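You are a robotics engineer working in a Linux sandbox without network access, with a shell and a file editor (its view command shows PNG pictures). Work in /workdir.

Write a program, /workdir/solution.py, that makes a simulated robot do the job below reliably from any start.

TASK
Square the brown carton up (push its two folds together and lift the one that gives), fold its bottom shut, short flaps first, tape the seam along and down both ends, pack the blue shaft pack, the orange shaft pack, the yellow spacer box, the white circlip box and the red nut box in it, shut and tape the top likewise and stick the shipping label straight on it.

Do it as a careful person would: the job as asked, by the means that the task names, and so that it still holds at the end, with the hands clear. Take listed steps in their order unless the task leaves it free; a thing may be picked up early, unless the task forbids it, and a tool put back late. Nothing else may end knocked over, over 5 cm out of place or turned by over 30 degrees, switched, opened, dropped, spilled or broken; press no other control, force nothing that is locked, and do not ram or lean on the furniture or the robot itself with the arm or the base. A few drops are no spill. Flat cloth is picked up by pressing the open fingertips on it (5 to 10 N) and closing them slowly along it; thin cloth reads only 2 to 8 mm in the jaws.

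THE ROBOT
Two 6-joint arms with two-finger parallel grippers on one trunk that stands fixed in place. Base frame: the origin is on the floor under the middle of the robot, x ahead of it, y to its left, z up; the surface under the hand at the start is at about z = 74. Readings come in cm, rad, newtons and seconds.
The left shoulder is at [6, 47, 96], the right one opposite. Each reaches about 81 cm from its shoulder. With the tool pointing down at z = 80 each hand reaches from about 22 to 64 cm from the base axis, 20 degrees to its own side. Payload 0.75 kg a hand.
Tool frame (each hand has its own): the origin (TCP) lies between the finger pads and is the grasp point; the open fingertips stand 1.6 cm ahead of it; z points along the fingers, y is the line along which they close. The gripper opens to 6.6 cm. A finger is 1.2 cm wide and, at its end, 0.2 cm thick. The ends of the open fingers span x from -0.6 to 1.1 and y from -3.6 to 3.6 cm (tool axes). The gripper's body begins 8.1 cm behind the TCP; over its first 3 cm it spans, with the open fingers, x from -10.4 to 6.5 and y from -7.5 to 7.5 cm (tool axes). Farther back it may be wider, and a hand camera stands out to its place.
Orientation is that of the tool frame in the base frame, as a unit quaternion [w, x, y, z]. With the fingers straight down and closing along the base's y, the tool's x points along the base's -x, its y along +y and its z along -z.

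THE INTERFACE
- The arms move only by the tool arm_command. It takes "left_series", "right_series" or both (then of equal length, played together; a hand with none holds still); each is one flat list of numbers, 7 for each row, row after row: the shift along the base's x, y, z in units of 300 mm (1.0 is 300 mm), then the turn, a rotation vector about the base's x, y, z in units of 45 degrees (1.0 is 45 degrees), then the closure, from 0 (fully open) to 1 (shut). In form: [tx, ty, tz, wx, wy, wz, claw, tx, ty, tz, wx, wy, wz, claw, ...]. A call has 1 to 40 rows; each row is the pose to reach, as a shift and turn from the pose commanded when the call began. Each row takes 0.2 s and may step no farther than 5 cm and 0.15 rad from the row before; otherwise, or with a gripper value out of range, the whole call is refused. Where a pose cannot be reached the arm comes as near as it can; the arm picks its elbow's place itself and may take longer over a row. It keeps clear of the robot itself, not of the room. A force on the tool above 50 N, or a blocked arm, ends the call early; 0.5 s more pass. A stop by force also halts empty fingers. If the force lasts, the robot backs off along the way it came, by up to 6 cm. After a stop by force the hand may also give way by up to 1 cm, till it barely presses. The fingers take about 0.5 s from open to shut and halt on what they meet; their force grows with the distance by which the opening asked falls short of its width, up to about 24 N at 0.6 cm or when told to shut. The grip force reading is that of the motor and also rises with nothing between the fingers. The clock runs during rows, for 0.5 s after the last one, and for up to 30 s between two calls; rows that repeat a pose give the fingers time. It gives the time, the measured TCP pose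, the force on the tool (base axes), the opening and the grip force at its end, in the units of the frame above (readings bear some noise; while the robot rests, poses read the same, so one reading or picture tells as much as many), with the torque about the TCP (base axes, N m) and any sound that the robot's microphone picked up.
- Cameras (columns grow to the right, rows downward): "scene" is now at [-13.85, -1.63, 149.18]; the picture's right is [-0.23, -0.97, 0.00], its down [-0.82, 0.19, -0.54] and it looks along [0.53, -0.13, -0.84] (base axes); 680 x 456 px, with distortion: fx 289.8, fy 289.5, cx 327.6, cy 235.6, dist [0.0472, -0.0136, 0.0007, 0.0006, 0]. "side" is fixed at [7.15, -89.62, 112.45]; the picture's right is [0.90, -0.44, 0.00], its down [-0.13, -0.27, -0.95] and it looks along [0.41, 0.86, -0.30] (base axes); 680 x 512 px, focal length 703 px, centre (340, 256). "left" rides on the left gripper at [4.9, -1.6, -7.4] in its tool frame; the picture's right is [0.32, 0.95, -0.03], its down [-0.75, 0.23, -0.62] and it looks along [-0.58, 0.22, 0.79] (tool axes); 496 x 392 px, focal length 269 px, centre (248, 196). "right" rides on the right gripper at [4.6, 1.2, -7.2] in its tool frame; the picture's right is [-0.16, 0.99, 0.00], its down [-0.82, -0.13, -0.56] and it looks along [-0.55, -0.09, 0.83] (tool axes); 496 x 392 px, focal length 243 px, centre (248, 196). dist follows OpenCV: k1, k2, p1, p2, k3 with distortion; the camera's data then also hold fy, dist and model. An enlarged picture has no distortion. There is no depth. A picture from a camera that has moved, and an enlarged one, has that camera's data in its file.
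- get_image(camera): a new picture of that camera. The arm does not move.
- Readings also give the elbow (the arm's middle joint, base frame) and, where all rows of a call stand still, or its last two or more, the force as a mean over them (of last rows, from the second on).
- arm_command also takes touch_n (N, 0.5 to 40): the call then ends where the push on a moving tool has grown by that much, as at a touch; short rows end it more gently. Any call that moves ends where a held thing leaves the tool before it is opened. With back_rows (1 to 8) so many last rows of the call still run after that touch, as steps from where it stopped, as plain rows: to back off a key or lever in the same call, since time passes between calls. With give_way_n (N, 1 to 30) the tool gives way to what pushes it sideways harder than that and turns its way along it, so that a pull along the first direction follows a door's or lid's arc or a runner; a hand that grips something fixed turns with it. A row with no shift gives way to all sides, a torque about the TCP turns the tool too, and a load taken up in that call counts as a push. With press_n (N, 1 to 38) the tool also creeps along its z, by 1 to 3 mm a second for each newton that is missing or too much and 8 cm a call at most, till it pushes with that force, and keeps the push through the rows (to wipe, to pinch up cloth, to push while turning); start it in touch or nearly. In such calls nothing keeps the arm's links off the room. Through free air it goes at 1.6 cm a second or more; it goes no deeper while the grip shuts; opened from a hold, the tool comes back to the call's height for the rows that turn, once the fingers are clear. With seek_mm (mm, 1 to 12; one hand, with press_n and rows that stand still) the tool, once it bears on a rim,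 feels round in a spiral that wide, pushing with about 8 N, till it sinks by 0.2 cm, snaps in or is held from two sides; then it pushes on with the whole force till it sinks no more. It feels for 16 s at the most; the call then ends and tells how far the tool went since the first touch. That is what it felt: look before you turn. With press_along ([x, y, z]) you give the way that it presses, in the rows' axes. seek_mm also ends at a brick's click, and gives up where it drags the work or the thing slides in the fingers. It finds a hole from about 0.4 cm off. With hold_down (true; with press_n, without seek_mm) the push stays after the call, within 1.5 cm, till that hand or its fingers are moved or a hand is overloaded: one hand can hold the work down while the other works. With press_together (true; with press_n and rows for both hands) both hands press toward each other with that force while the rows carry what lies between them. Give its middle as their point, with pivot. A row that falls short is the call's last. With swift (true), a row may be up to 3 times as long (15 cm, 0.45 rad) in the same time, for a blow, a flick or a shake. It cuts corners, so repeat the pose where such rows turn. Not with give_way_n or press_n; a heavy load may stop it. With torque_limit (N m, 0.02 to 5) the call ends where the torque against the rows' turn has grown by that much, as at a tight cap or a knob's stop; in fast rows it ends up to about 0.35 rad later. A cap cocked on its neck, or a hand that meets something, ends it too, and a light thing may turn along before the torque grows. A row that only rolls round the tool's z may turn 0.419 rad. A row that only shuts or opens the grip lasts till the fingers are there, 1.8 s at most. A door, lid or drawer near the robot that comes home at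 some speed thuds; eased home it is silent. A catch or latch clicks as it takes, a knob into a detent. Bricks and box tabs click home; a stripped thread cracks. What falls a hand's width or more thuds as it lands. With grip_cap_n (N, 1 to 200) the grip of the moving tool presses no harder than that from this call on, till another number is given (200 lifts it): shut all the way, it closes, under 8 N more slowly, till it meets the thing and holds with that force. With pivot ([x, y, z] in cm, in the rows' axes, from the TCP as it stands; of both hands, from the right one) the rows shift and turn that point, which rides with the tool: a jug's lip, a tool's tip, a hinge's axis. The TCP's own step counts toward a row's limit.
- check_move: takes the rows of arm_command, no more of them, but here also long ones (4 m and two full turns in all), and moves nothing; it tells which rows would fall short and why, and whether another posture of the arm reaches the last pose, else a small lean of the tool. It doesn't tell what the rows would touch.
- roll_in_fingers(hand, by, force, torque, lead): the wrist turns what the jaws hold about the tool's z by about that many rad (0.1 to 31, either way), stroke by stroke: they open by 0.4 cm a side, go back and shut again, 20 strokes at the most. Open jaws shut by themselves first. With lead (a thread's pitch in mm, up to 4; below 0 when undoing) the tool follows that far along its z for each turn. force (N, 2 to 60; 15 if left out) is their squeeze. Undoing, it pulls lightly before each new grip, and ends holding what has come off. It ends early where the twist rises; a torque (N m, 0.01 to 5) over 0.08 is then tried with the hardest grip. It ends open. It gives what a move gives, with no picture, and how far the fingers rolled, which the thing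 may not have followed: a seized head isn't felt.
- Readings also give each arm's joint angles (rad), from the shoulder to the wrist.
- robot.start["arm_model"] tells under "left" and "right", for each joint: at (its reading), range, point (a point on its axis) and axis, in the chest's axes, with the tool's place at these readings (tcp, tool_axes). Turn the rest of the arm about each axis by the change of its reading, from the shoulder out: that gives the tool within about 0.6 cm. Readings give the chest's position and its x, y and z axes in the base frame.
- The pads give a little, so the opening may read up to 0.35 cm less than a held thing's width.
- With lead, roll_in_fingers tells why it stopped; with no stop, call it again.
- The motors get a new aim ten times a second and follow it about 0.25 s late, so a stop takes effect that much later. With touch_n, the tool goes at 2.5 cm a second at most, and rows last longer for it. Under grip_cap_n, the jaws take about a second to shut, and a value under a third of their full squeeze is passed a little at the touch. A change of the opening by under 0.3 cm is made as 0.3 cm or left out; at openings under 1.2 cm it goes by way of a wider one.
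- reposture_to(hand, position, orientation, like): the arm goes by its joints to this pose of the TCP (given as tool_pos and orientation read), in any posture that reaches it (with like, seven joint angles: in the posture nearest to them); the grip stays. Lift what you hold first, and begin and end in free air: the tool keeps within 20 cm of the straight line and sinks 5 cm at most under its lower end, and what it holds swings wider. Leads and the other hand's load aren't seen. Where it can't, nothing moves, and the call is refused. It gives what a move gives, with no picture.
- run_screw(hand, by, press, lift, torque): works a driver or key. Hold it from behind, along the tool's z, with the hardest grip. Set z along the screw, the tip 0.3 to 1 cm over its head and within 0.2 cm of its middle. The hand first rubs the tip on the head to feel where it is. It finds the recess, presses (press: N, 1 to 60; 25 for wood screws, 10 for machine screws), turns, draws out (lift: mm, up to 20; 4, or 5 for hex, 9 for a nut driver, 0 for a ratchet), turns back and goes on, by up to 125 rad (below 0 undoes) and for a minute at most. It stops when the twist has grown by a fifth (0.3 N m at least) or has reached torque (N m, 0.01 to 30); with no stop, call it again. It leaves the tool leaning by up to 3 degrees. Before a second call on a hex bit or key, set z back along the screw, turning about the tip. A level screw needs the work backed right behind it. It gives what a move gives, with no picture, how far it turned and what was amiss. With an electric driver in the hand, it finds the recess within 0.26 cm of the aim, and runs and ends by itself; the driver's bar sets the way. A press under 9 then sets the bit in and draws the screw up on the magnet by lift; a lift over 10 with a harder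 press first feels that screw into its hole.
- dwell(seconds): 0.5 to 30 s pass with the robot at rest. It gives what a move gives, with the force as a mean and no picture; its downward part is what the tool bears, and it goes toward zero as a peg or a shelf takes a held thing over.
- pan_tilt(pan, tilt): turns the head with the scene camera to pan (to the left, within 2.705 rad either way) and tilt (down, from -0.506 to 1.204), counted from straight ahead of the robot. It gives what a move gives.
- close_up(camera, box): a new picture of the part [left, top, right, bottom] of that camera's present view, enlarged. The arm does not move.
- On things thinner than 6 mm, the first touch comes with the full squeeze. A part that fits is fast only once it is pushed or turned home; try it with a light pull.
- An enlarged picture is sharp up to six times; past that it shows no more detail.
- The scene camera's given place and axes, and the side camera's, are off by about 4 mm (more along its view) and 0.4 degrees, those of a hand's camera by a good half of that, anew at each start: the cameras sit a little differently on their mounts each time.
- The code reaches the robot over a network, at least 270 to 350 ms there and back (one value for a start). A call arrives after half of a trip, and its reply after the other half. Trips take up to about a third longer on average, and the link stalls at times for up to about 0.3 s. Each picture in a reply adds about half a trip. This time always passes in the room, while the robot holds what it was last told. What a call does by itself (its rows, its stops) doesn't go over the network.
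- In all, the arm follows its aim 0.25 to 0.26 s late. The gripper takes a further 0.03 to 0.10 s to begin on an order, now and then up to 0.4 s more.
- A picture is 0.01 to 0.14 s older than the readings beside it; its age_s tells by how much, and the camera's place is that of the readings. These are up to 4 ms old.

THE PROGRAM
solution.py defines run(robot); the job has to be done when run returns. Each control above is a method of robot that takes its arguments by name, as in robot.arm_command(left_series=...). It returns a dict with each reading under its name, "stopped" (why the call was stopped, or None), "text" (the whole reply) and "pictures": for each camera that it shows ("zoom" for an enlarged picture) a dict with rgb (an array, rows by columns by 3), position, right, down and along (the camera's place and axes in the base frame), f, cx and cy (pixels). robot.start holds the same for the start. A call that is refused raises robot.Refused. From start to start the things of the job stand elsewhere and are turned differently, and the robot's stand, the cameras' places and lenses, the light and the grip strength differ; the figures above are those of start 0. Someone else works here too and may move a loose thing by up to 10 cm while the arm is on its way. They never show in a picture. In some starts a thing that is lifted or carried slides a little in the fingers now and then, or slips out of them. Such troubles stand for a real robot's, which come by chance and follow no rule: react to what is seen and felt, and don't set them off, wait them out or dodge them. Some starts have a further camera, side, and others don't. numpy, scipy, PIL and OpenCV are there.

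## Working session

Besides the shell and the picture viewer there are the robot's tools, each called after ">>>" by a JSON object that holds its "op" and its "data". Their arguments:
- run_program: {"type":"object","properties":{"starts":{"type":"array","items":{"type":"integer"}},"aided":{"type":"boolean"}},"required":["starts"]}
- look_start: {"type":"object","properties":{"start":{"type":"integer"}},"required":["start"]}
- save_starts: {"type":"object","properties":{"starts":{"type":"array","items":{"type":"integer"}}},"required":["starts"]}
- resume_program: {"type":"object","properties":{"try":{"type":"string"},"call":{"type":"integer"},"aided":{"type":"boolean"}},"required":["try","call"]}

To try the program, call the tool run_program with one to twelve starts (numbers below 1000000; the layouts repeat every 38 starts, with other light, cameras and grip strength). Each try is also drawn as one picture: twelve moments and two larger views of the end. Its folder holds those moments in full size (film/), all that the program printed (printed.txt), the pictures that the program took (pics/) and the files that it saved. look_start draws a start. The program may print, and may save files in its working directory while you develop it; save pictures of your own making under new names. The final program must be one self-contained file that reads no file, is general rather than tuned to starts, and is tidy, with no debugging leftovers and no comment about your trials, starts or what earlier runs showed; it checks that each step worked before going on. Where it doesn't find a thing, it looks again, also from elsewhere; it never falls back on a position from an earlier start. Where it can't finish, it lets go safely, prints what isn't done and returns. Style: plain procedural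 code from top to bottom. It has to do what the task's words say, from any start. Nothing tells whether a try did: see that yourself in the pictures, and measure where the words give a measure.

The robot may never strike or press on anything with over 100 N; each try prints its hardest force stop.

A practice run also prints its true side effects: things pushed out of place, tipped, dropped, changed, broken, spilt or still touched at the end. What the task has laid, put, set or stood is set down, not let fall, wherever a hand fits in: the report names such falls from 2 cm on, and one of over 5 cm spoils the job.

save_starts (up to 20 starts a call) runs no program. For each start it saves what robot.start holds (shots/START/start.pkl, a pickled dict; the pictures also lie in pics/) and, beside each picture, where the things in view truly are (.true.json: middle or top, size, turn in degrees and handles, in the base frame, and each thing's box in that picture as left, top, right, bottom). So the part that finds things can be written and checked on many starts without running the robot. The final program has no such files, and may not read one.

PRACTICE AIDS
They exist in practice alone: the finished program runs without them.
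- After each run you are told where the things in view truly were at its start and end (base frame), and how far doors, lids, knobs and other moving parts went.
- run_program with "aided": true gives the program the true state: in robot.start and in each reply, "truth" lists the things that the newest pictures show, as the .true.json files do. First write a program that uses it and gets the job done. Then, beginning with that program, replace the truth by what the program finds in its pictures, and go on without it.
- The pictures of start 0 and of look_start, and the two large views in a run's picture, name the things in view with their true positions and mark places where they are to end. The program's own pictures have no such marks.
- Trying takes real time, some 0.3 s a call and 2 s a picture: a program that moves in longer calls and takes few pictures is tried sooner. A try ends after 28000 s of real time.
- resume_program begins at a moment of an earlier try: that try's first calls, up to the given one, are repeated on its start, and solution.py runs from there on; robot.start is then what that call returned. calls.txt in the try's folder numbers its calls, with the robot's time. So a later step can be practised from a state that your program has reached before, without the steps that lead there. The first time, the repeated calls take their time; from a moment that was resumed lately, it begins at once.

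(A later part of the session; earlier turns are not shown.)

>>> {"op": "run_program", "data": {"starts": [11,17,24,25,26,31,32,34,35,37,44,27], "aided": true}}

```text
start 11: the program ran to its end; ended at 1284 s after 597 calls; force stops 0; side effects: none; picture: runs/110_start11/film.png
truly, at the start (base frame, cm): brown carton middle [38.9, -7.7, 74.3], turned -100.0 degrees; blue shaft pack middle [60.5, -25.2, 75.3], turned -102.0 degrees; brown carton inside top [34.5, -6.9, 82.5], turned -100.0 degrees; orange shaft pack middle [56.6, -3.4, 75.3], turned -100.0 degrees; yellow spacer box middle [35.9, 28.7, 75.8], turned 153.0 degrees; white circlip box middle [49.7, 10.0, 75.9], turned -41.0 degrees; red nut box middle [65.8, 12.0, 75.8], turned -27.0 degrees; shipping label middle [54.2, 23.1, 81.5], turned -100.0 degrees; brown carton back bottom flap middle [27.1, -21.8, 75.3], turned to 0.0 degrees (shut 90.0, open 0.0); brown carton back wall middle [36.1, -23.4, 75.3], turned to 178.0 degrees (shut 90.0, open 0.0); brown carton front bottom flap middle [29.9, -6.1, 74.3], turned to 0.0 degrees (shut 90.0, open 0.0); brown carton left bottom flap middle [31.2, -0.7, 75.0], turned to 0.0 degrees (shut 90.0, open 0.0); brown carton left wall middle [39.9, -2.2, 75.0], turned to 2.0 degrees (shut 90.0, open 0.0); brown carton back top flap middle [45.1, -25.0, 75.3], turned to 0.0 degrees (shut 90.0, open 0.0); brown carton front top flap middle [47.9, -9.3, 74.3], turned to 0.0 degrees (shut 90.0, open 0.0); brown carton left top flap middle [48.5, -3.8, 75.0], turned to 0.0 degrees (shut 90.0, open 0.0)
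truly, at the end (base frame, cm): brown carton middle [41.8, -1.2, 79.4], turned -92.0 degrees; blue shaft pack middle [36.4, -1.3, 76.3], turned -91.0 degrees; brown carton inside top [33.6, -1.0, 74.9], turned -92.0 degrees; orange shaft pack middle [30.9, -0.8, 76.3], turned -91.0 degrees; yellow spacer box middle [33.5, -10.0, 79.5], turned -91.0 degrees; white circlip box middle [34.0, 7.3, 79.5], turned -92.0 degrees; red nut box middle [72.2, 5.8, 75.8], turned -27.0 degrees; shipping label middle [54.2, 23.1, 81.5], turned -100.0 degrees; red tape gun middle [40.9, -52.1, 76.8], turned 25.0 degrees
truly, parts that move: brown carton back bottom flap turns from 90 (shut) to 0 (open) degrees: 0 at the start, 0 to 90.3 on the way, 90.1 at the end; brown carton back wall turns from 90 (shut) to 0 (open) degrees: 178 at the start, 45 to 178 on the way, 90.4 at the end; brown carton front bottom flap turns from 90 (shut) to 0 (open) degrees: 0 at the start, 0 to 90.3 on the way, 90.1 at the end; brown carton left bottom flap turns from 90 (shut) to 0 (open) degrees: 0 at the start, -15 to 106 on the way, 89.8 at the end; brown carton left wall turns from 90 (shut) to 0 (open) degrees: 2 at the start, 2 to 97.7 on the way, 89.6 at the end; brown carton back top flap turns from 90 (shut) to 0 (open) degrees: 0 at the start, -9.9 to 2.4 on the way, -9.9 at the end; brown carton front top flap turns from 90 (shut) to 0 (open) degrees: 0 at the start, -9.9 to 0.5 on the way, -9.8 at the end; brown carton left top flap turns from 90 (shut) to 0 (open) degrees: 0 at the start, -15.4 to 0 on the way, -15.4 at the end
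Trouble in making room: the red nut box was moved.
Trouble in packing the red nut box: the red nut box is out of reach.
Trouble in packing the red nut box: the red nut box is out of reach.
Trouble in packing the red nut box: the red nut box is out of reach.
Trouble in packing the red nut box: the red nut box is out of reach.
Trouble in packing the red nut box: the red nut box is out of reach.
Not done: packing the red nut box, bringing it back to the taping place, shutting and taping its top, putting the tape gun back, sticking the label on.

start 17: the program ran to its end; ended at 1731 s after 738 calls; force stops 0; side effects: none; picture: runs/110_start17/film.png
truly, at the start (base frame, cm): brown carton middle [39.9, -7.1, 75.2], turned -85.0 degrees; blue shaft pack middle [64.0, -22.3, 76.3], turned 103.0 degrees; brown carton inside top [35.4, -7.5, 83.4], turned -85.0 degrees; orange shaft pack middle [62.1, 11.0, 76.3], turned -84.0 degrees; yellow spacer box middle [32.0, 18.1, 76.8], turned -3.0 degrees; white circlip box middle [37.8, 31.8, 76.8], turned 14.0 degrees; red nut box middle [44.1, 17.8, 76.8], turned -136.0 degrees; shipping label middle [49.2, 30.8, 82.4], turned -85.0 degrees; brown carton left bottom flap middle [30.6, -2.4, 75.9], turned to 0.0 degrees (shut 90.0, open 0.0); brown carton front bottom flap middle [30.8, -7.9, 75.2], turned to 0.0 degrees (shut 90.0, open 0.0); brown carton left wall middle [39.3, -1.6, 75.9], turned to 2.0 degrees (shut 90.0, open 0.0); brown carton back bottom flap middle [32.3, -23.9, 76.2], turned to 0.0 degrees (shut 90.0, open 0.0); label feeder middle [51.8, 31.0, 78.6], turned -85.0 degrees; brown carton back wall middle [41.4, -23.0, 76.2], turned to 178.0 degrees (shut 90.0, open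 0.0); brown carton left top flap middle [48.1, -0.8, 75.9], turned to 0.0 degrees (shut 90.0, open 0.0); brown carton front top flap middle [49.0, -6.2, 75.2], turned to 0.0 degrees (shut 90.0, open 0.0)
truly, at the end (base frame, cm): brown carton middle [43.6, -11.0, 80.3], turned -52.0 degrees; blue shaft pack middle [34.8, -17.7, 77.2], turned -54.0 degrees; brown carton inside top [37.2, -16.0, 75.8], turned -52.0 degrees; orange shaft pack middle [38.9, -14.4, 77.2], turned -50.0 degrees; yellow spacer box middle [42.7, -22.9, 80.5], turned -52.0 degrees; white circlip box middle [32.0, -9.4, 80.5], turned 128.0 degrees; red nut box middle [37.1, -16.2, 80.5], turned 128.0 degrees; shipping label middle [40.1, -13.7, 85.5], turned -141.0 degrees; red tape gun middle [48.1, -52.6, 77.8], turned -3.0 degrees
truly, parts that move: brown carton left bottom flap turns from 90 (shut) to 0 (open) degrees: 0 at the start, -15 to 104.1 on the way, 89.7 at the end; brown carton front bottom flap turns from 90 (shut) to 0 (open) degrees: 0 at the start, 0 to 90.3 on the way, 90 at the end; brown carton left wall turns from 90 (shut) to 0 (open) degrees: 2 at the start, 2 to 98.8 on the way, 91.7 at the end; brown carton back bottom flap turns from 90 (shut) to 0 (open) degrees: 0 at the start, 0 to 90.3 on the way, 90 at the end; brown carton back wall turns from 90 (shut) to 0 (open) degrees: 178 at the start, 45 to 178 on the way, 88.3 at the end; brown carton left top flap turns from 90 (shut) to 0 (open) degrees: 0 at the start, -14.9 to 102.9 on the way, 89.9 at the end; brown carton front top flap turns from 90 (shut) to 0 (open) degrees: 0 at the start, -9.8 to 90.3 on the way, 90.2 at the end; brown carton back top flap turns from 90 (shut) to 0 (open) degrees: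 0 at the start, -9.5 to 90.3 on the way, 90.1 at the end
Trouble in making room: the yellow spacer box was moved.

start 24: the program ran to its end; ended at 1094 s after 489 calls; force stops 1, the hardest at 50 N; side effects: none; picture: runs/110_start24/film.png
truly, at the start (base frame, cm): brown carton middle [36.4, -19.2, 74.4], turned -114.0 degrees; blue shaft pack middle [60.4, -13.1, 75.4], turned -114.0 degrees; brown carton inside top [32.3, -17.4, 82.5], turned -114.0 degrees; orange shaft pack middle [56.2, -41.7, 75.4], turned 79.0 degrees; yellow spacer box middle [48.9, 0.3, 76.1], turned -44.0 degrees; white circlip box middle [45.9, 14.1, 76.0], turned 115.0 degrees; red nut box middle [35.3, 10.8, 76.0], turned 37.0 degrees; shipping label middle [60.3, 12.0, 81.5], turned -109.0 degrees; brown carton back wall middle [30.0, -33.9, 75.3], turned to 178.0 degrees (shut 90.0, open 0.0); brown carton left wall middle [38.6, -14.2, 75.0], turned to 2.0 degrees (shut 90.0, open 0.0); brown carton front top flap middle [44.8, -22.9, 74.4], turned to 0.0 degrees (shut 90.0, open 0.0); brown carton front bottom flap middle [28.0, -15.5, 74.4], turned to 0.0 degrees (shut 90.0, open 0.0); brown carton back top flap middle [38.3, -37.5, 75.3], turned to 0.0 degrees (shut 90.0, open 0.0); brown carton back bottom flap middle [21.6, -30.2, 75.3], turned to 0.0 degrees (shut 90.0, open 0.0); brown carton left top flap middle [46.6, -17.7, 75.0], turned to 0.0 degrees (shut 90.0, open 0.0); brown carton left bottom flap middle [30.6, -10.7, 75.0], turned to 0.0 degrees (shut 90.0, open 0.0)
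truly, at the end (base frame, cm): brown carton middle [32.6, -24.3, 74.4], turned -84.0 degrees; blue shaft pack middle [60.4, -13.1, 75.4], turned -114.0 degrees; brown carton inside top [28.1, -24.8, 82.5], turned -84.0 degrees; orange shaft pack middle [56.2, -41.7, 75.4], turned 79.0 degrees; yellow spacer box middle [41.8, 26.6, 76.0], turned 92.0 degrees; white circlip box middle [31.7, 19.4, 76.0], turned -90.0 degrees; red nut box middle [33.8, 28.7, 76.0], turned -89.0 degrees; shipping label middle [60.3, 12.0, 81.5], turned -109.0 degrees; brown carton right wall middle [34.1, -37.8, 82.6], turned to 90.5 degrees (shut 90.0, open 0.0); brown carton right bottom flap middle [25.4, -38.8, 82.5], turned to -0.0 degrees (shut 90.0, open 0.0); brown carton right top flap middle [42.7, -36.9, 82.5], turned to -0.0 degrees (shut 90.0, open 0.0); brown carton back wall middle [32.5, -24.2, 90.7], turned to 89.5 degrees (shut 90.0, open 0.0); brown carton back bottom flap middle [23.5, -25.2, 90.7], turned to 0.1 degrees (shut 90.0, open 0.0); brown carton back top flap middle [41.6, -23.2, 90.7], turned to 0.1 degrees (shut 90.0, open 0.0); red tape gun middle [41.0, -64.4, 76.9], turned 5.0 degrees
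truly, parts that move: brown carton back wall turns from 90 (shut) to 0 (open) degrees: 178 at the start, 45 to 178 on the way, 89.5 at the end; brown carton left wall turns from 90 (shut) to 0 (open) degrees: 2 at the start, 2 to 97 on the way, 97 at the end; brown carton front top flap turns from 90 (shut) to 0 (open) degrees: 0 at the start, 0 to 1.2 on the way, 1.2 at the end; brown carton front bottom flap turns from 90 (shut) to 0 (open) degrees: 0 at the start, 0 to 0.1 on the way, 0.1 at the end; brown carton back top flap turns from 90 (shut) to 0 (open) degrees: 0 at the start, 0 to 0.1 on the way, 0.1 at the end; brown carton back bottom flap turns from 90 (shut) to 0 (open) degrees: 0 at the start, 0 to 0.1 on the way, 0.1 at the end; brown carton left top flap turns from 90 (shut) to 0 (open) degrees: 0 at the start, 0 to 0.1 on the way, 0.1 at the end; brown carton left bottom flap turns from 90 (shut) to 0 (open) degrees: 0 at the start, 0 to 1.4 on the way, 1.4 at the end
Trouble in squaring the carton up: stopped in row 4 (right hand): the force on the tool passed its limit at 50 N (the readings are from after the stop); the commanded pose is now the measured one.
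Trouble in squaring the carton up: the carton does not stay square.
Trouble in standing it on its top: the left hand has no room.
Trouble in standing it on its top: the left hand has no room.
Trouble in standing it on its top: the left hand has no room.
Trouble in standing it on its top: the left hand has no room.

start 25: the program ran to its end; ended at 1782 s after 765 calls; force stops 0; side effects: none; picture: runs/110_start25/film.png
truly, at the start (base frame, cm): brown carton middle [41.4, -7.2, 75.1], turned -65.0 degrees; blue shaft pack middle [70.2, -19.3, 76.2], turned 103.0 degrees; brown carton inside top [37.4, -9.1, 83.3], turned -65.0 degrees; orange shaft pack middle [64.6, 9.0, 76.2], turned 129.0 degrees; yellow spacer box middle [33.1, 22.7, 76.8], turned -73.0 degrees; white circlip box middle [47.1, 17.5, 76.8], turned -128.0 degrees; red nut box middle [45.2, 27.7, 76.8], turned -94.0 degrees; shipping label middle [58.1, 30.2, 82.3], turned -57.0 degrees; brown carton left bottom flap middle [31.2, -5.9, 75.8], turned to 0.0 degrees (shut 90.0, open 0.0); brown carton front bottom flap middle [33.1, -11.0, 75.1], turned to 0.0 degrees (shut 90.0, open 0.0); brown carton left wall middle [39.1, -2.2, 75.8], turned to 2.0 degrees (shut 90.0, open 0.0); brown carton left top flap middle [47.0, 1.5, 75.8], turned to 0.0 degrees (shut 90.0, open 0.0); brown carton front top flap middle [49.7, -3.4, 75.1], turned to 0.0 degrees (shut 90.0, open 0.0); brown carton back bottom flap middle [39.9, -25.5, 76.1], turned to 0.0 degrees (shut 90.0, open 0.0); brown carton back wall middle [48.2, -21.7, 76.1], turned to 178.0 degrees (shut 90.0, open 0.0); brown carton back top flap middle [56.4, -17.9, 76.1], turned to 0.0 degrees (shut 90.0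, open 0.0)
truly, at the end (base frame, cm): brown carton middle [44.6, -11.1, 80.2], turned -53.0 degrees; blue shaft pack middle [35.8, -17.6, 77.1], turned 128.0 degrees; brown carton inside top [38.1, -16.0, 75.7], turned -53.0 degrees; orange shaft pack middle [40.2, -14.4, 77.1], turned 128.0 degrees; yellow spacer box middle [43.3, -22.6, 80.5], turned -52.0 degrees; white circlip box middle [33.2, -9.2, 80.5], turned 128.0 degrees; red nut box middle [38.2, -16.1, 80.5], turned 127.0 degrees; shipping label middle [40.9, -13.5, 85.5], turned -142.0 degrees
truly, parts that move: brown carton left bottom flap turns from 90 (shut) to 0 (open) degrees: 0 at the start, -15.7 to 102.5 on the way, 89.7 at the end; brown carton front bottom flap turns from 90 (shut) to 0 (open) degrees: 0 at the start, 0 to 90.3 on the way, 90 at the end; brown carton left wall turns from 90 (shut) to 0 (open) degrees: 2 at the start, 2 to 100 on the way, 91.3 at the end; brown carton left top flap turns from 90 (shut) to 0 (open) degrees: 0 at the start, -15.5 to 102.9 on the way, 89.9 at the end; brown carton front top flap turns from 90 (shut) to 0 (open) degrees: 0 at the start, -9.2 to 90.3 on the way, 90.2 at the end; brown carton back bottom flap turns from 90 (shut) to 0 (open) degrees: 0 at the start, -0.2 to 90.3 on the way, 90 at the end; brown carton back wall turns from 90 (shut) to 0 (open) degrees: 178 at the start, 45 to 178 on the way, 88.7 at the end; brown carton back top flap turns from 90 (shut) to 0 (open) degrees: 0 at the start, -10.6 to 90.3 on the way, 90.1 at the end
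Trouble in shutting and taping its top: stopped in row 38 (right hand): the held thing left the tool; the commanded pose is now the measured one.

start 26: the program ran to its end; ended at 1629 s after 710 calls; force stops 0; side effects: none; picture: runs/110_start26/film.png
truly, at the start (base frame, cm): blue shaft pack middle [66.0, -14.9, 75.8], turned 107.0 degrees; brown carton inside top [35.0, -7.1, 82.9], turned -94.0 degrees; orange shaft pack middle [66.0, 17.5, 75.8], turned 0.0 degrees; yellow spacer box middle [42.8, 18.3, 76.4], turned -54.0 degrees; white circlip box middle [48.0, 26.4, 76.4], turned 93.0 degrees; red nut box middle [32.9, 30.2, 76.4], turned 121.0 degrees; shipping label middle [58.0, 26.8, 81.9], turned -82.0 degrees; brown carton front bottom flap middle [30.3, -6.8, 74.7], turned to 0.0 degrees (shut 90.0, open 0.0); label feeder middle [60.5, 27.2, 78.1], turned -82.0 degrees; brown carton left bottom flap middle [31.1, -1.3, 75.4], turned to 0.0 degrees (shut 90.0, open 0.0); brown carton left wall middle [39.8, -1.9, 75.4], turned to 2.0 degrees (shut 90.0, open 0.0); brown carton back bottom flap middle [29.3, -22.7, 75.7], turned to 0.0 degrees (shut 90.0, open 0.0); brown carton back wall middle [38.4, -23.3, 75.7], turned to 178.0 degrees (shut 90.0, open 0.0); brown carton front top flap middle [48.5, -8.0, 74.7], turned to 0.0 degrees (shut 90.0, open 0.0); brown carton left top flap middle [48.5, -2.4, 75.4], turned to 0.0 degrees (shut 90.0, open 0.0); brown carton back top flap middle [47.5, -23.9, 75.7], turned to 0.0 degrees (shut 90.0, open 0.0)
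truly, at the end (base frame, cm): brown carton middle [43.8, -0.3, 79.8], turned -90.0 degrees; blue shaft pack middle [38.0, -0.2, 76.7], turned 91.0 degrees; brown carton inside top [35.6, -0.3, 75.3], turned -90.0 degrees; orange shaft pack middle [33.4, -0.2, 76.7], turned -87.0 degrees; yellow spacer box middle [36.1, -8.7, 80.1], turned 91.0 degrees; white circlip box middle [51.1, 26.1, 76.4], turned 89.0 degrees; red nut box middle [31.0, 34.0, 76.4], turned -4.0 degrees; shipping label middle [58.4, 26.9, 81.9], turned -80.0 degrees; red tape gun middle [53.5, -53.2, 77.3], turned 62.0 degrees
truly, parts that move: brown carton front bottom flap turns from 90 (shut) to 0 (open) degrees: 0 at the start, 0 to 90.3 on the way, 90.1 at the end; brown carton left bottom flap turns from 90 (shut) to 0 (open) degrees: 0 at the start, -15 to 104.8 on the way, 89.8 at the end; brown carton left wall turns from 90 (shut) to 0 (open) degrees: 2 at the start, 2 to 100.1 on the way, 91.5 at the end; brown carton back bottom flap turns from 90 (shut) to 0 (open) degrees: 0 at the start, 0 to 90.3 on the way, 90.1 at the end; brown carton back wall turns from 90 (shut) to 0 (open) degrees: 178 at the start, 45 to 178 on the way, 88.5 at the end; brown carton front top flap turns from 90 (shut) to 0 (open) degrees: 0 at the start, -9.9 to 1.4 on the way, -8.1 at the end; brown carton left top flap turns from 90 (shut) to 0 (open) degrees: 0 at the start, -15.1 to 0.3 on the way, -13.7 at the end; brown carton back top flap turns from 90 (shut) to 0 (open) degrees: 0 at the start, -9.7 to 5.9 on the way, -9.6 at the end
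Trouble in making room: stopped in row 6 (left hand): the held thing left the tool; the commanded pose is now the measured one.
Trouble in shutting and taping its bottom: stopped in row 10 (right hand): the arm was blocked; the commanded pose is now the measured one.
Trouble in packing the white circlip box: the white circlip box is out of reach.
Trouble in packing the white circlip box: the white circlip box is out of reach.
Trouble in packing the white circlip box: the white circlip box is out of reach.
Trouble in packing the white circlip box: the white circlip box is out of reach.

start 31: the program ran to its end; ended at 1708 s after 736 calls; force stops 0; side effects: none; picture: runs/110_start31/film.png
truly, at the start (base frame, cm): brown carton middle [41.9, -16.1, 74.1], turned -104.0 degrees; blue shaft pack middle [59.8, -41.5, 75.1], turned -103.0 degrees; brown carton inside top [37.6, -15.0, 82.2], turned -104.0 degrees; orange shaft pack middle [62.3, -12.0, 75.1], turned 90.0 degrees; yellow spacer box middle [38.9, 9.4, 75.7], turned -38.0 degrees; white circlip box middle [49.0, 7.4, 75.7], turned -90.0 degrees; red nut box middle [46.1, 20.0, 75.7], turned 141.0 degrees; shipping label middle [59.5, 13.5, 81.2], turned -104.0 degrees; brown carton back bottom flap middle [29.1, -29.4, 75.0], turned to 0.0 degrees (shut 90.0, open 0.0); brown carton back wall middle [38.0, -31.6, 75.0], turned to 178.0 degrees (shut 90.0, open 0.0); brown carton front bottom flap middle [33.1, -13.9, 74.1], turned to 0.0 degrees (shut 90.0, open 0.0); brown carton left bottom flap middle [34.8, -8.6, 74.7], turned to 0.0 degrees (shut 90.0, open 0.0); brown carton left wall middle [43.3, -10.8, 74.7], turned to 2.0 degrees (shut 90.0, open 0.0); brown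 carton back top flap middle [46.8, -33.9, 75.0], turned to 0.0 degrees (shut 90.0, open 0.0); brown carton front top flap middle [50.8, -18.4, 74.1], turned to 0.0 degrees (shut 90.0, open 0.0); brown carton left top flap middle [51.8, -12.9, 74.7], turned to 0.0 degrees (shut 90.0, open 0.0)
truly, at the end (base frame, cm): brown carton middle [44.7, -11.7, 79.1], turned -52.0 degrees; blue shaft pack middle [36.2, -18.7, 76.0], turned 128.0 degrees; brown carton inside top [38.2, -16.7, 74.7], turned -52.0 degrees; orange shaft pack middle [40.4, -15.6, 76.0], turned 128.0 degrees; yellow spacer box middle [33.1, -10.2, 79.4], turned 128.0 degrees; white circlip box middle [43.2, -23.1, 79.4], turned 129.0 degrees; red nut box middle [38.3, -17.1, 79.4], turned 127.0 degrees; shipping label middle [41.3, -14.3, 84.4], turned -141.0 degrees; red tape gun middle [36.8, -59.6, 76.6], turned -63.0 degrees
truly, parts that move: brown carton back bottom flap turns from 90 (shut) to 0 (open) degrees: 0 at the start, -0.2 to 90.3 on the way, 90 at the end; brown carton back wall turns from 90 (shut) to 0 (open) degrees: 178 at the start, 45 to 178 on the way, 90.2 at the end; brown carton front bottom flap turns from 90 (shut) to 0 (open) degrees: 0 at the start, 0 to 90.3 on the way, 90 at the end; brown carton left bottom flap turns from 90 (shut) to 0 (open) degrees: 0 at the start, -15.1 to 103.2 on the way, 89.7 at the end; brown carton left wall turns from 90 (shut) to 0 (open) degrees: 2 at the start, 2 to 98.8 on the way, 89.8 at the end; brown carton back top flap turns from 90 (shut) to 0 (open) degrees: 0 at the start, -9.9 to 90.3 on the way, 90.1 at the end; brown carton front top flap turns from 90 (shut) to 0 (open) degrees: 0 at the start, -8.9 to 90.3 on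 the way, 90.2 at the end; brown carton left top flap turns from 90 (shut) to 0 (open) degrees: 0 at the start, -15.1 to 102.5 on the way, 89.9 at the end

start 32: the program ran to its end; ended at 1649 s after 698 calls; force stops 0; side effects: none; picture: runs/110_start32/film.png
truly, at the start (base frame, cm): brown carton middle [42.4, 6.1, 73.9], turned -84.0 degrees; blue shaft pack middle [64.1, -13.4, 75.0], turned 85.0 degrees; brown carton inside top [38.0, 5.6, 82.1], turned -84.0 degrees; orange shaft pack middle [63.8, 13.6, 75.0], turned -76.0 degrees; yellow spacer box middle [33.2, 35.6, 75.5], turned 41.0 degrees; white circlip box middle [30.7, 24.4, 75.5], turned -158.0 degrees; red nut box middle [33.7, 45.1, 75.5], turned 36.0 degrees; shipping label middle [48.4, 40.0, 81.1], turned -84.0 degrees; label feeder middle [51.0, 40.3, 77.3], turned -84.0 degrees; brown carton front bottom flap middle [33.4, 5.1, 73.9], turned to 0.0 degrees (shut 90.0, open 0.0); brown carton left bottom flap middle [33.1, 10.6, 74.6], turned to 0.0 degrees (shut 90.0, open 0.0); brown carton back bottom flap middle [35.1, -10.8, 74.9], turned to 0.0 degrees (shut 90.0, open 0.0); brown carton left wall middle [41.8, 11.6, 74.6], turned to 2.0 degrees (shut 90.0, open 0.0); brown carton back wall middle [44.2, -9.8, 74.9], turned to 178.0 degrees (shut 90.0, open 0.0); brown carton right bottom flap middle [36.1, -16.2, 74.2], turned to -0.0 degrees (shut 90.0, open 0.0); brown carton right wall middle [44.8, -15.3, 74.2], turned to 2.0 degrees (shut 90.0, open 0.0)
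truly, at the end (base frame, cm): brown carton middle [43.7, -11.9, 79.0], turned -53.0 degrees; blue shaft pack middle [40.6, -14.3, 75.9], turned 118.0 degrees; brown carton inside top [37.2, -16.8, 74.5], turned -53.0 degrees; orange shaft pack middle [34.5, -18.4, 75.9], turned -52.0 degrees; yellow spacer box middle [42.0, -23.7, 79.2], turned -52.0 degrees; white circlip box middle [32.6, -9.4, 77.7], turned -55.0 degrees; red nut box middle [37.2, -17.0, 79.2], turned 127.0 degrees; shipping label middle [40.0, -14.4, 84.2], turned -142.0 degrees
truly, parts that move: brown carton front bottom flap turns from 90 (shut) to 0 (open) degrees: 0 at the start, 0 to 90.3 on the way, 90 at the end; brown carton left bottom flap turns from 90 (shut) to 0 (open) degrees: 0 at the start, -14.4 to 104.8 on the way, 89.7 at the end; brown carton back bottom flap turns from 90 (shut) to 0 (open) degrees: 0 at the start, -0.4 to 90.3 on the way, 90 at the end; brown carton left wall turns from 90 (shut) to 0 (open) degrees: 2 at the start, 2 to 99.3 on the way, 91.9 at the end; brown carton back wall turns from 90 (shut) to 0 (open) degrees: 178 at the start, 45 to 178 on the way, 88.1 at the end; brown carton right bottom flap turns from 90 (shut) to 0 (open) degrees: -0 at the start, -12 to 110.1 on the way, 89.7 at the end; brown carton right wall turns from 90 (shut) to 0 (open) degrees: 2 at the start, 2 to 135 on the way, 91.9 at the end; brown carton front top flap turns from 90 (shut) to 0 (open) degrees: 0 at the start, -10 to 90.3 on the way, 90.2 at the end

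start 34: the program ran to its end; ended at 1731 s after 747 calls; force stops 0; side effects: none; picture: runs/110_start34/film.png
truly, at the start (base frame, cm): brown carton middle [42.0, -2.5, 74.9], turned -80.0 degrees; blue shaft pack middle [63.4, -21.8, 75.9], turned 95.0 degrees; brown carton inside top [37.7, -3.3, 83.1], turned -80.0 degrees; orange shaft pack middle [58.3, 9.8, 75.9], turned 97.0 degrees; yellow spacer box middle [32.0, 36.4, 76.4], turned -99.0 degrees; white circlip box middle [43.3, 18.8, 76.4], turned -48.0 degrees; red nut box middle [27.1, 21.4, 76.4], turned -143.0 degrees; shipping label middle [45.7, 31.7, 82.1], turned -80.0 degrees; brown carton front bottom flap middle [33.1, -4.1, 74.9], turned to 0.0 degrees (shut 90.0, open 0.0); brown carton back bottom flap middle [35.9, -19.8, 75.9], turned to 0.0 degrees (shut 90.0, open 0.0); brown carton left bottom flap middle [32.4, 1.4, 75.6], turned to 0.0 degrees (shut 90.0, open 0.0); brown carton back wall middle [44.9, -18.2, 75.9], turned to 178.0 degrees (shut 90.0, open 0.0); brown carton left wall middle [41.1, 3.0, 75.6], turned to 2.0 degrees (shut 90.0, open 0.0); brown carton right bottom flap middle [37.3, -25.2, 75.2], turned to -0.0 degrees (shut 90.0, open 0.0); label feeder middle [48.2, 32.2, 78.3], turned -80.0 degrees; brown carton right wall middle [45.9, -23.6, 75.2], turned to 2.0 degrees (shut 90.0, open 0.0)
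truly, at the end (base frame, cm): brown carton middle [43.6, -12.4, 80.0], turned -53.0 degrees; blue shaft pack middle [34.7, -19.2, 76.9], turned -54.0 degrees; brown carton inside top [37.1, -17.3, 75.5], turned -53.0 degrees; orange shaft pack middle [39.3, -15.7, 77.0], turned 126.0 degrees; yellow spacer box middle [42.2, -24.5, 80.2], turned -54.0 degrees; white circlip box middle [32.0, -10.9, 80.2], turned -53.0 degrees; red nut box middle [37.0, -17.9, 80.2], turned -54.0 degrees; shipping label middle [40.2, -15.2, 85.2], turned -142.0 degrees
truly, parts that move: brown carton front bottom flap turns from 90 (shut) to 0 (open) degrees: 0 at the start, 0 to 90.3 on the way, 90 at the end; brown carton back bottom flap turns from 90 (shut) to 0 (open) degrees: 0 at the start, -0.1 to 90.3 on the way, 90 at the end; brown carton left bottom flap turns from 90 (shut) to 0 (open) degrees: 0 at the start, -14.6 to 101.4 on the way, 89.7 at the end; brown carton back wall turns from 90 (shut) to 0 (open) degrees: 178 at the start, 45 to 178 on the way, 90.1 at the end; brown carton left wall turns from 90 (shut) to 0 (open) degrees: 2 at the start, 2 to 106.7 on the way, 89.9 at the end; brown carton right bottom flap turns from 90 (shut) to 0 (open) degrees: -0 at the start, -10.1 to 108.4 on the way, 89.7 at the end; brown carton right wall turns from 90 (shut) to 0 (open) degrees: 2 at the start, 2 to 135 on the way, 89.9 at the end; brown carton front top flap turns from 90 (shut) to 0 (open) degrees: 0 at the start, -8 to 90.3 on the way, 90.2 at the end

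start 35: the program ran to its end; ended at 1650 s after 724 calls; force stops 0; side effects: none; picture: runs/110_start35/film.png
truly, at the start (base frame, cm): brown carton middle [40.4, -11.9, 73.9], turned -97.0 degrees; blue shaft pack middle [58.0, -10.0, 74.9], turned -97.0 degrees; brown carton inside top [36.0, -11.4, 82.0], turned -97.0 degrees; orange shaft pack middle [55.1, -37.4, 74.9], turned -103.0 degrees; yellow spacer box middle [43.6, 26.1, 75.4], turned -114.0 degrees; white circlip box middle [40.7, 9.6, 75.4], turned 74.0 degrees; red nut box middle [32.5, 20.7, 75.4], turned -36.0 degrees; shipping label middle [54.0, 19.7, 81.0], turned -97.0 degrees; brown carton front bottom flap middle [31.4, -10.8, 73.9], turned to 0.0 degrees (shut 90.0, open 0.0); brown carton left bottom flap middle [32.4, -5.4, 74.5], turned to 0.0 degrees (shut 90.0, open 0.0); brown carton left wall middle [41.1, -6.4, 74.5], turned to 2.0 degrees (shut 90.0, open 0.0); brown carton back bottom flap middle [29.5, -26.7, 74.8], turned to 0.0 degrees (shut 90.0, open 0.0); brown carton back wall middle [38.6, -27.8, 74.8], turned to 178.0 degrees (shut 90.0, open 0.0); brown carton front top flap middle [49.5, -13.0, 73.9], turned to 0.0 degrees (shut 90.0, open 0.0); brown carton left top flap middle [49.8, -7.4, 74.5], turned to 0.0 degrees (shut 90.0, open 0.0); brown carton right bottom flap middle [29.2, -32.2, 74.1], turned to -0.0 degrees (shut 90.0, open 0.0)
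truly, at the end (base frame, cm): brown carton middle [44.2, -11.8, 78.9], turned -52.0 degrees; blue shaft pack middle [39.9, -15.2, 75.8], turned -53.0 degrees; brown carton inside top [37.7, -16.8, 74.5], turned -52.0 degrees; orange shaft pack middle [35.8, -18.3, 75.8], turned 127.0 degrees; yellow spacer box middle [43.2, -23.9, 79.1], turned -52.0 degrees; white circlip box middle [32.8, -10.2, 79.1], turned 128.0 degrees; red nut box middle [37.8, -17.0, 79.1], turned -52.0 degrees; shipping label middle [41.0, -14.4, 84.2], turned -142.0 degrees; red tape gun middle [41.9, -56.2, 76.4], turned -40.0 degrees
truly, parts that move: brown carton front bottom flap turns from 90 (shut) to 0 (open) degrees: 0 at the start, 0 to 90.3 on the way, 90 at the end; brown carton left bottom flap turns from 90 (shut) to 0 (open) degrees: 0 at the start, -15.1 to 104.2 on the way, 89.7 at the end; brown carton left wall turns from 90 (shut) to 0 (open) degrees: 2 at the start, 2 to 97.8 on the way, 89.7 at the end; brown carton back bottom flap turns from 90 (shut) to 0 (open) degrees: 0 at the start, -0.1 to 90.3 on the way, 90 at the end; brown carton back wall turns from 90 (shut) to 0 (open) degrees: 178 at the start, 45 to 178 on the way, 90.3 at the end; brown carton front top flap turns from 90 (shut) to 0 (open) degrees: 0 at the start, -9.6 to 90.3 on the way, 90.2 at the end; brown carton left top flap turns from 90 (shut) to 0 (open) degrees: 0 at the start, -15.1 to 104.8 on the way, 89.9 at the end; brown carton right bottom flap turns from 90 (shut) to 0 (open) degrees: -0 at the start, -10.5 to 108.7 on the way, 89.7 at the end
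Trouble in packing the white circlip box: the white circlip box was moved.
Trouble in packing the white circlip box: stopped in row 5 (left hand): the held thing left the tool; the commanded pose is now the measured one.

start 37: the program ran to its end; ended at 1894 s after 822 calls; force stops 0; side effects: none; picture: runs/110_start37/film.png
truly, at the start (base frame, cm): brown carton middle [46.4, -18.2, 73.5], turned -108.0 degrees; blue shaft pack middle [66.9, -14.9, 74.5], turned -89.0 degrees; brown carton inside top [42.1, -16.9, 81.6], turned -108.0 degrees; orange shaft pack middle [59.4, -37.6, 74.5], turned -97.0 degrees; yellow spacer box middle [42.6, 4.3, 75.0], turned -53.0 degrees; white circlip box middle [42.9, 24.3, 75.0], turned -30.0 degrees; red nut box middle [44.8, 13.0, 75.0], turned -11.0 degrees; shipping label middle [65.3, 13.4, 80.6], turned -141.0 degrees; brown carton front bottom flap middle [37.7, -15.5, 73.5], turned to 0.0 degrees (shut 90.0, open 0.0); brown carton left bottom flap middle [39.7, -10.3, 74.1], turned to 0.0 degrees (shut 90.0, open 0.0); brown carton back bottom flap middle [32.8, -30.7, 74.4], turned to 0.0 degrees (shut 90.0, open 0.0); brown carton left wall middle [48.1, -13.0, 74.1], turned to 2.0 degrees (shut 90.0, open 0.0); brown carton back wall middle [41.5, -33.5, 74.4], turned to 178.0 degrees (shut 90.0, open 0.0); brown carton right bottom flap middle [31.5, -36.1, 73.7], turned to -0.0 degrees (shut 90.0, open 0.0); brown carton left top flap middle [56.4, -15.7, 74.1], turned to 0.0 degrees (shut 90.0, open 0.0); brown carton front top flap middle [55.1, -21.0, 73.5], turned to 0.0 degrees (shut 90.0, open 0.0)
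truly, at the end (base frame, cm): brown carton middle [45.7, -11.8, 78.5], turned -52.0 degrees; blue shaft pack middle [37.2, -19.0, 75.4], turned -50.0 degrees; brown carton inside top [39.3, -16.8, 74.1], turned -52.0 degrees; orange shaft pack middle [41.2, -15.4, 75.4], turned 129.0 degrees; yellow spacer box middle [44.7, -23.6, 78.7], turned 128.0 degrees; white circlip box middle [34.1, -10.1, 78.7], turned -52.0 degrees; red nut box middle [39.3, -16.9, 78.7], turned 128.0 degrees; shipping label middle [42.3, -14.4, 83.8], turned -141.0 degrees; red tape gun middle [39.2, -65.2, 76.0], turned 52.0 degrees
truly, parts that move: brown carton front bottom flap turns from 90 (shut) to 0 (open) degrees: 0 at the start, 0 to 90.3 on the way, 90 at the end; brown carton left bottom flap turns from 90 (shut) to 0 (open) degrees: 0 at the start, -14.7 to 102.8 on the way, 89.7 at the end; brown carton back bottom flap turns from 90 (shut) to 0 (open) degrees: 0 at the start, 0 to 90.3 on the way, 90 at the end; brown carton left wall turns from 90 (shut) to 0 (open) degrees: 2 at the start, 2 to 99.3 on the way, 91.3 at the end; brown carton back wall turns from 90 (shut) to 0 (open) degrees: 178 at the start, 45 to 178 on the way, 88.7 at the end; brown carton right bottom flap turns from 90 (shut) to 0 (open) degrees: -0 at the start, -14.9 to 108.1 on the way, 89.7 at the end; brown carton left top flap turns from 90 (shut) to 0 (open) degrees: 0 at the start, -15 to 102.4 on the way, 89.9 at the end; brown carton front top flap turns from 90 (shut) to 0 (open) degrees: 0 at the start, -8.9 to 90.3 on the way, 90.2 at the end

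start 44: the program ran to its end; ended at 1793 s after 770 calls; force stops 0; side effects: none; picture: runs/110_start44/film.png
truly, at the start (base frame, cm): brown carton middle [35.9, -2.7, 74.3], turned -94.0 degrees; blue shaft pack middle [57.8, -25.1, 75.3], turned -98.0 degrees; brown carton inside top [31.5, -2.4, 82.5], turned -94.0 degrees; orange shaft pack middle [67.7, 14.0, 75.3], turned 170.0 degrees; yellow spacer box middle [52.2, 26.2, 75.8], turned 72.0 degrees; white circlip box middle [33.4, 34.5, 75.8], turned -105.0 degrees; red nut box middle [48.3, 16.9, 75.8], turned -128.0 degrees; shipping label middle [64.1, 26.7, 81.4], turned -105.0 degrees; brown carton front bottom flap middle [26.8, -2.1, 74.3], turned to 0.0 degrees (shut 90.0, open 0.0); brown carton left bottom flap middle [27.5, 3.4, 75.0], turned to 0.0 degrees (shut 90.0, open 0.0); brown carton left wall middle [36.3, 2.8, 75.0], turned to 2.0 degrees (shut 90.0, open 0.0); brown carton back bottom flap middle [25.8, -18.1, 75.3], turned to 0.0 degrees (shut 90.0, open 0.0); brown carton back wall middle [34.9, -18.6, 75.3], turned to 178.0 degrees (shut 90.0, open 0.0); brown carton left top flap middle [45.0, 2.3, 75.0], turned to 0.0 degrees (shut 90.0, open 0.0); brown carton front top flap middle [45.0, -3.3, 74.3], turned to 0.0 degrees (shut 90.0, open 0.0); brown carton back top flap middle [44.0, -19.2, 75.3], turned to 0.0 degrees (shut 90.0, open 0.0)
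truly, at the end (base frame, cm): brown carton middle [43.9, -12.1, 79.4], turned -52.0 degrees; blue shaft pack middle [39.8, -15.4, 76.3], turned -52.0 degrees; brown carton inside top [37.4, -17.1, 74.9], turned -52.0 degrees; orange shaft pack middle [35.5, -18.4, 76.3], turned 129.0 degrees; yellow spacer box middle [42.8, -24.0, 79.5], turned 128.0 degrees; white circlip box middle [32.4, -10.7, 79.5], turned 128.0 degrees; red nut box middle [37.3, -17.4, 79.5], turned -52.0 degrees; shipping label middle [40.5, -14.9, 84.6], turned -142.0 degrees; red tape gun middle [42.1, -47.3, 76.8], turned -31.0 degrees
truly, parts that move: brown carton front bottom flap turns from 90 (shut) to 0 (open) degrees: 0 at the start, 0 to 90.3 on the way, 90 at the end; brown carton left bottom flap turns from 90 (shut) to 0 (open) degrees: 0 at the start, -14.3 to 103.3 on the way, 89.7 at the end; brown carton left wall turns from 90 (shut) to 0 (open) degrees: 2 at the start, 2 to 100.1 on the way, 89.8 at the end; brown carton back bottom flap turns from 90 (shut) to 0 (open) degrees: 0 at the start, 0 to 90.3 on the way, 90 at the end; brown carton back wall turns from 90 (shut) to 0 (open) degrees: 178 at the start, 45 to 178 on the way, 90.2 at the end; brown carton left top flap turns from 90 (shut) to 0 (open) degrees: 0 at the start, -15.7 to 102.3 on the way, 89.9 at the end; brown carton front top flap turns from 90 (shut) to 0 (open) degrees: 0 at the start, -9.5 to 90.3 on the way, 90.2 at the end; brown carton back top flap turns from 90 (shut) to 0 (open) degrees: 0 at the start, -10.2 to 90.3 on the way, 90.1 at the end
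Trouble in packing the orange shaft pack: the orange shaft pack is not in the jaws.
Trouble in packing the yellow spacer box: stopped in row 17 (left hand): the held thing left the tool; the commanded pose is now the measured one.

start 27: the program ran to its end; ended at 1721 s after 720 calls; force stops 0; side effects: none; picture: runs/110_start27/film.png
truly, at the start (base frame, cm): brown carton middle [37.6, -14.5, 73.9], turned -91.0 degrees; blue shaft pack middle [59.6, -3.9, 75.0], turned -72.0 degrees; brown carton inside top [33.1, -14.4, 82.1], turned -91.0 degrees; orange shaft pack middle [58.2, -29.7, 75.0], turned -89.0 degrees; yellow spacer box middle [46.3, 10.0, 75.3], turned 172.0 degrees; white circlip box middle [46.1, 19.9, 75.3], turned -110.0 degrees; red nut box middle [31.6, 7.1, 75.5], turned -167.0 degrees; shipping label middle [63.0, 15.8, 81.1], turned -91.0 degrees; brown carton left wall middle [37.7, -9.0, 74.6], turned to 2.0 degrees (shut 90.0, open 0.0); brown carton back wall middle [37.2, -30.5, 74.9], turned to 178.0 degrees (shut 90.0, open 0.0); brown carton front bottom flap middle [28.4, -14.3, 73.9], turned to 0.0 degrees (shut 90.0, open 0.0); brown carton left bottom flap middle [28.9, -8.8, 74.6], turned to 0.0 degrees (shut 90.0, open 0.0); brown carton front top flap middle [46.7, -14.7, 73.9], turned to 0.0 degrees (shut 90.0, open 0.0); brown carton back bottom flap middle [28.1, -30.3, 74.9], turned to 0.0 degrees (shut 90.0, open 0.0); brown carton left top flap middle [46.4, -9.2, 74.6], turned to 0.0 degrees (shut 90.0, open 0.0); brown carton back top flap middle [46.3, -30.7, 74.9], turned to 0.0 degrees (shut 90.0, open 0.0)
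truly, at the end (base frame, cm): brown carton middle [43.2, -11.9, 79.0], turned -52.0 degrees; blue shaft pack middle [39.0, -14.7, 75.9], turned 129.0 degrees; brown carton inside top [36.7, -16.9, 74.5], turned -52.0 degrees; orange shaft pack middle [34.6, -18.4, 75.9], turned 126.0 degrees; yellow spacer box middle [42.0, -23.4, 79.1], turned -52.0 degrees; white circlip box middle [31.5, -10.1, 79.1], turned 128.0 degrees; red nut box middle [36.7, -16.8, 79.1], turned 128.0 degrees; shipping label middle [39.8, -14.2, 84.3], turned -141.0 degrees; red tape gun middle [46.0, -59.9, 76.5], turned 63.0 degrees
truly, parts that move: brown carton left wall turns from 90 (shut) to 0 (open) degrees: 2 at the start, 2 to 98.7 on the way, 92 at the end; brown carton back wall turns from 90 (shut) to 0 (open) degrees: 178 at the start, 45 to 178 on the way, 88 at the end; brown carton front bottom flap turns from 90 (shut) to 0 (open) degrees: 0 at the start, 0 to 90.3 on the way, 90 at the end; brown carton left bottom flap turns from 90 (shut) to 0 (open) degrees: 0 at the start, -15 to 104.3 on the way, 89.7 at the end; brown carton front top flap turns from 90 (shut) to 0 (open) degrees: 0 at the start, -10.9 to 90.3 on the way, 90.2 at the end; brown carton back bottom flap turns from 90 (shut) to 0 (open) degrees: 0 at the start, -0.1 to 90.3 on the way, 90 at the end; brown carton left top flap turns from 90 (shut) to 0 (open) degrees: 0 at the start, -16.1 to 103.1 on the way, 89.9 at the end; brown carton back top flap turns from 90 (shut) to 0 (open) degrees: 0 at the start, -10 to 90.3 on the way, 90.1 at the end
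Trouble in spreading its flaps: the flaps do not stay apart.
```

```bash
cd /workdir && awk '$1>=180' runs/110_start24/log.txt | cut -c1-165 | grep -v ' carton (\|CKPT trouble' | head -90
```

```text
180 trial l p [49.3  -0.71 77.64] dp [-0.03 -0.09  0.44] dR [-0.4 -0.1 -0.1] F [ 0.9 -0.9 -6.2] w 4.65
180 strength 6.50 2.30
181 lifted l p [49.24 -0.71 80.46] dp [-0.08 -0.09  0.27] dR [-0.3  0.1 -0.2] F [-1.2  1.9 -6.1] w 4.65
188 CKPT squaring the carton up t 395.00 cpu 34.22
189 carton fit [  41.95   -7.39 -114.4     2.67    0.09] 1.00 0.69
189 roomiest 1.93 (30 40) -1.77 25 -99.00 0
189 roomiest 1.61 (25 0) 0.51 25 1.60 2
189 roomiest left 1.91 (17 3 -5 0)
189 roomiest right 3.49 (17 26 0 0)
192 carton fit [  41.91   -7.41 -114.36    2.63   -0.01] 1.00 0.50
193 drag {left:0.01 right:0.24} ([-0.2 -1.3  6.3] [-3.2 -3.1 22.7])
194 dragging l p [36.03 -7.93 75.42] dp [-0.13  0.12 -0.01] dR [ 0.4 -0.3 -0.6] F [-8.  17.8 13.6] w 3.96
194 dragging r p [ 31.04 -31.03  75.81] dp [-0.17  0.03  0.14] dR [-0.1 -0.3  0.1] F [ 1.7  0.6 -0.4] w 4.05
195 ! (stopped in row 4 (right hand): the force on the tool passed its limit at 50 N (the readings are from after the stop); the commanded pose is now the measured o
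195 TROUBLE stopped in row 4 (right hand): the force on the tool passed its limit at 50 N (the readings are from after the stop); the commanded pose is now the measu
212 carton fit [  42.12   -7.03 -111.53    2.62    0.2 ] 1.00 0.73
212 roomiest 1.62 (36 20) -1.31 25 -0.01 0
212 roomiest 1.80 (25 0) 1.71 33 1.83 2
212 roomiest left 1.89 (17 3 -5 0)
212 roomiest right 4.87 (17 26 0 0)
215 carton fit [  42.08   -7.07 -111.47    2.59    0.09] 1.00 0.52
216 drag {left:0.02 right:0.30} ([ 0.8 -0.8  5.8] [-4.7 -5.4 26.3])
217 dragging l p [36.3 -7.9 75.5] dp [-0.06  0.08  0.06] dR [ 0.2 -0.3 -0.4] F [-3.7  8.5 11.9] w 3.96
217 dragging r p [ 32.33 -31.2   75.85] dp [-0.25  0.01  0.13] dR [-0.2  0.   0. ] F [ 8.1  5.2 -2.3] w 3.99
232 carton fit [  42.13   -2.89 -105.55    2.36    0.38] 1.00 0.82
232 roomiest 2.09 (20 20) 1.64 33 1.22 2
236 carton fit [  42.12   -2.89 -105.52    2.41    0.31] 1.00 0.79
237 touch 0.00 -0.20 -0.04
238 push 15 -0.06 -0.06 (-0.06 0.14)
240 carton fit [  40.11   -4.04 -102.55   -4.37    3.22] 1.00 0.67
254 carton fit [  40.31   -4.19 -102.87    2.48    0.31] 1.00 0.79
254 roomiest 1.79 (25 0) 2.11 33 2.29 0
258 carton fit [  40.28   -4.18 -102.84    2.39    0.31] 1.00 0.75
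259 touch -0.15 -0.16 -0.23
260 push 15 -0.17 -0.31 (-0.17 0.09)
262 carton fit [  38.89   -5.37 -100.34    2.91   -0.27] 0.99 0.64
276 carton fit [  38.71   -5.34 -100.11    2.6     0.13] 1.00 0.76
276 roomiest 1.54 (20 0) 2.91 33 2.11 0
280 carton fit [  38.64   -5.33 -100.06    2.48    0.22] 1.00 0.70
281 touch 0.15 -0.20 0.07
282 push 15 -0.10 0.14 (0.02 0.18)
284 carton fit [ 36.69  -6.35 -96.74  -5.05   3.25] 0.99 0.56
298 carton fit [ 36.84  -6.45 -97.09   2.82   0.09] 1.00 0.69
298 roomiest 1.77 (20 0) 3.71 33 2.36 0
302 carton fit [ 36.84  -6.43 -97.03   2.54   0.13] 1.00 0.62
303 touch -0.30 -0.08 -0.33
304 push 15 -0.11 -0.30 (-0.02 0.00)
306 carton fit [ 35.39  -7.44 -94.32   2.75  -0.11] 1.00 0.45
320 carton fit [ 35.47  -7.51 -94.56   2.24   0.3 ] 1.00 0.62
320 roomiest 1.80 (20 0) 2.91 33 2.41 0
324 carton fit [ 35.34  -7.49 -94.41   2.84   0.08] 1.00 0.54
325 touch 0.30 -0.07 0.12
326 push 15 -0.11 0.27 (0.12 0.21)
328 carton fit [ 33.98  -8.35 -91.91   2.55  -0.04] 1.00 0.43
342 carton fit [ 34.1   -8.37 -92.14   2.1    0.25] 1.00 0.61
342 roomiest 1.87 (20 0) 2.43 33 2.50 0
346 carton fit [ 33.95  -8.37 -92.     2.8   -0.  ] 1.00 0.52
347 touch 0.00 -0.13 -0.25
348 push 22 -0.19 -0.07 (-0.08 -0.00)
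350 carton fit [ 32.58  -9.76 -88.68  -2.29   1.81] 1.00 0.42
364 carton fit [ 32.3   -9.75 -88.57   2.13   0.22] 1.00 0.61
364 roomiest 1.80 (20 0) 1.86 33 2.46 0
368 carton fit [ 32.17  -9.75 -88.43   2.66   0.01] 1.00 0.50
369 touch -0.15 -0.13 -0.21
370 push 22 -0.11 -0.22 (0.02 -0.09)
372 carton fit [ 31.67 -11.05 -86.32  -2.61   1.29] 1.00 0.40
386 carton fit [ 31.16 -11.05 -86.19   2.06   0.32] 1.00 0.60
386 roomiest 1.50 (20 0) 1.62 29 2.21 0
390 carton fit [ 31.11 -11.07 -86.1    2.15   0.23] 1.00 0.44
391 touch 0.15 -0.15 -0.16
392 push 22 -0.12 0.04 (0.03 -0.14)
394 carton fit [ 30.27 -12.03 -83.92  -2.07   1.8 ] 1.00 0.38
408 carton fit [ 29.95 -12.03 -83.7    2.08   0.31] 1.00 0.60
408 roomiest 2.05 (25 0) 1.23 25 1.58 0
412 carton fit [ 29.91 -12.03 -83.66   2.18   0.18] 1.00 0.49
413 touch -0.30 -0.04 -0.46
414 push 22 -0.13 -0.42 (-0.02 -0.08)
416 carton fit [ 29.98 -11.69 -83.97  16.99   0.03] 1.00 0.46
419 forked l p [ 29.99 -10.65  75.31] dp [ 0.17  0.29 -0.31] dR [0.6 0.  0.2] F [-0.1 -0.8  2.6] w 0.0
419 forked r p [ 30.38 -34.8   90.33] dp [-0.05 -0.02  0.28] dR [-0.2 -0.8 -0.2] F [ 1.7 -3.7  7.6] w 6.6
420 carton fit [ 30.14 -11.4  -82.39  97.11  -0.07] 1.00 0.65
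423 carton fit [ 30.16 -11.42 -82.46  97.16  -0.09] 1.00 0.70
426 over r p [ 30.2  -27.25  85.61] dp [-0.01 -0.02 -0.05] dR [ 0.1  0.5 -0.2] F [ 2.  -0.7  8.6] w 6.6
438 TROUBLE the carton does not stay square (square_up:1414)
449 carton fit [ 31.01 -11.33 -83.88  90.66  -0.04] 1.00 0.74
449 CKPT standing it on its top t 1034.30 cpu 89.94
449 SWING left
449 roomiest left -99.00 (25)
449 TROUBLE the left hand has no room (stand_up:1550 swing_end_nearer:1533 come_to_carton:1455 <lambda>:1533 roomiest:479)
459 SWING left
```

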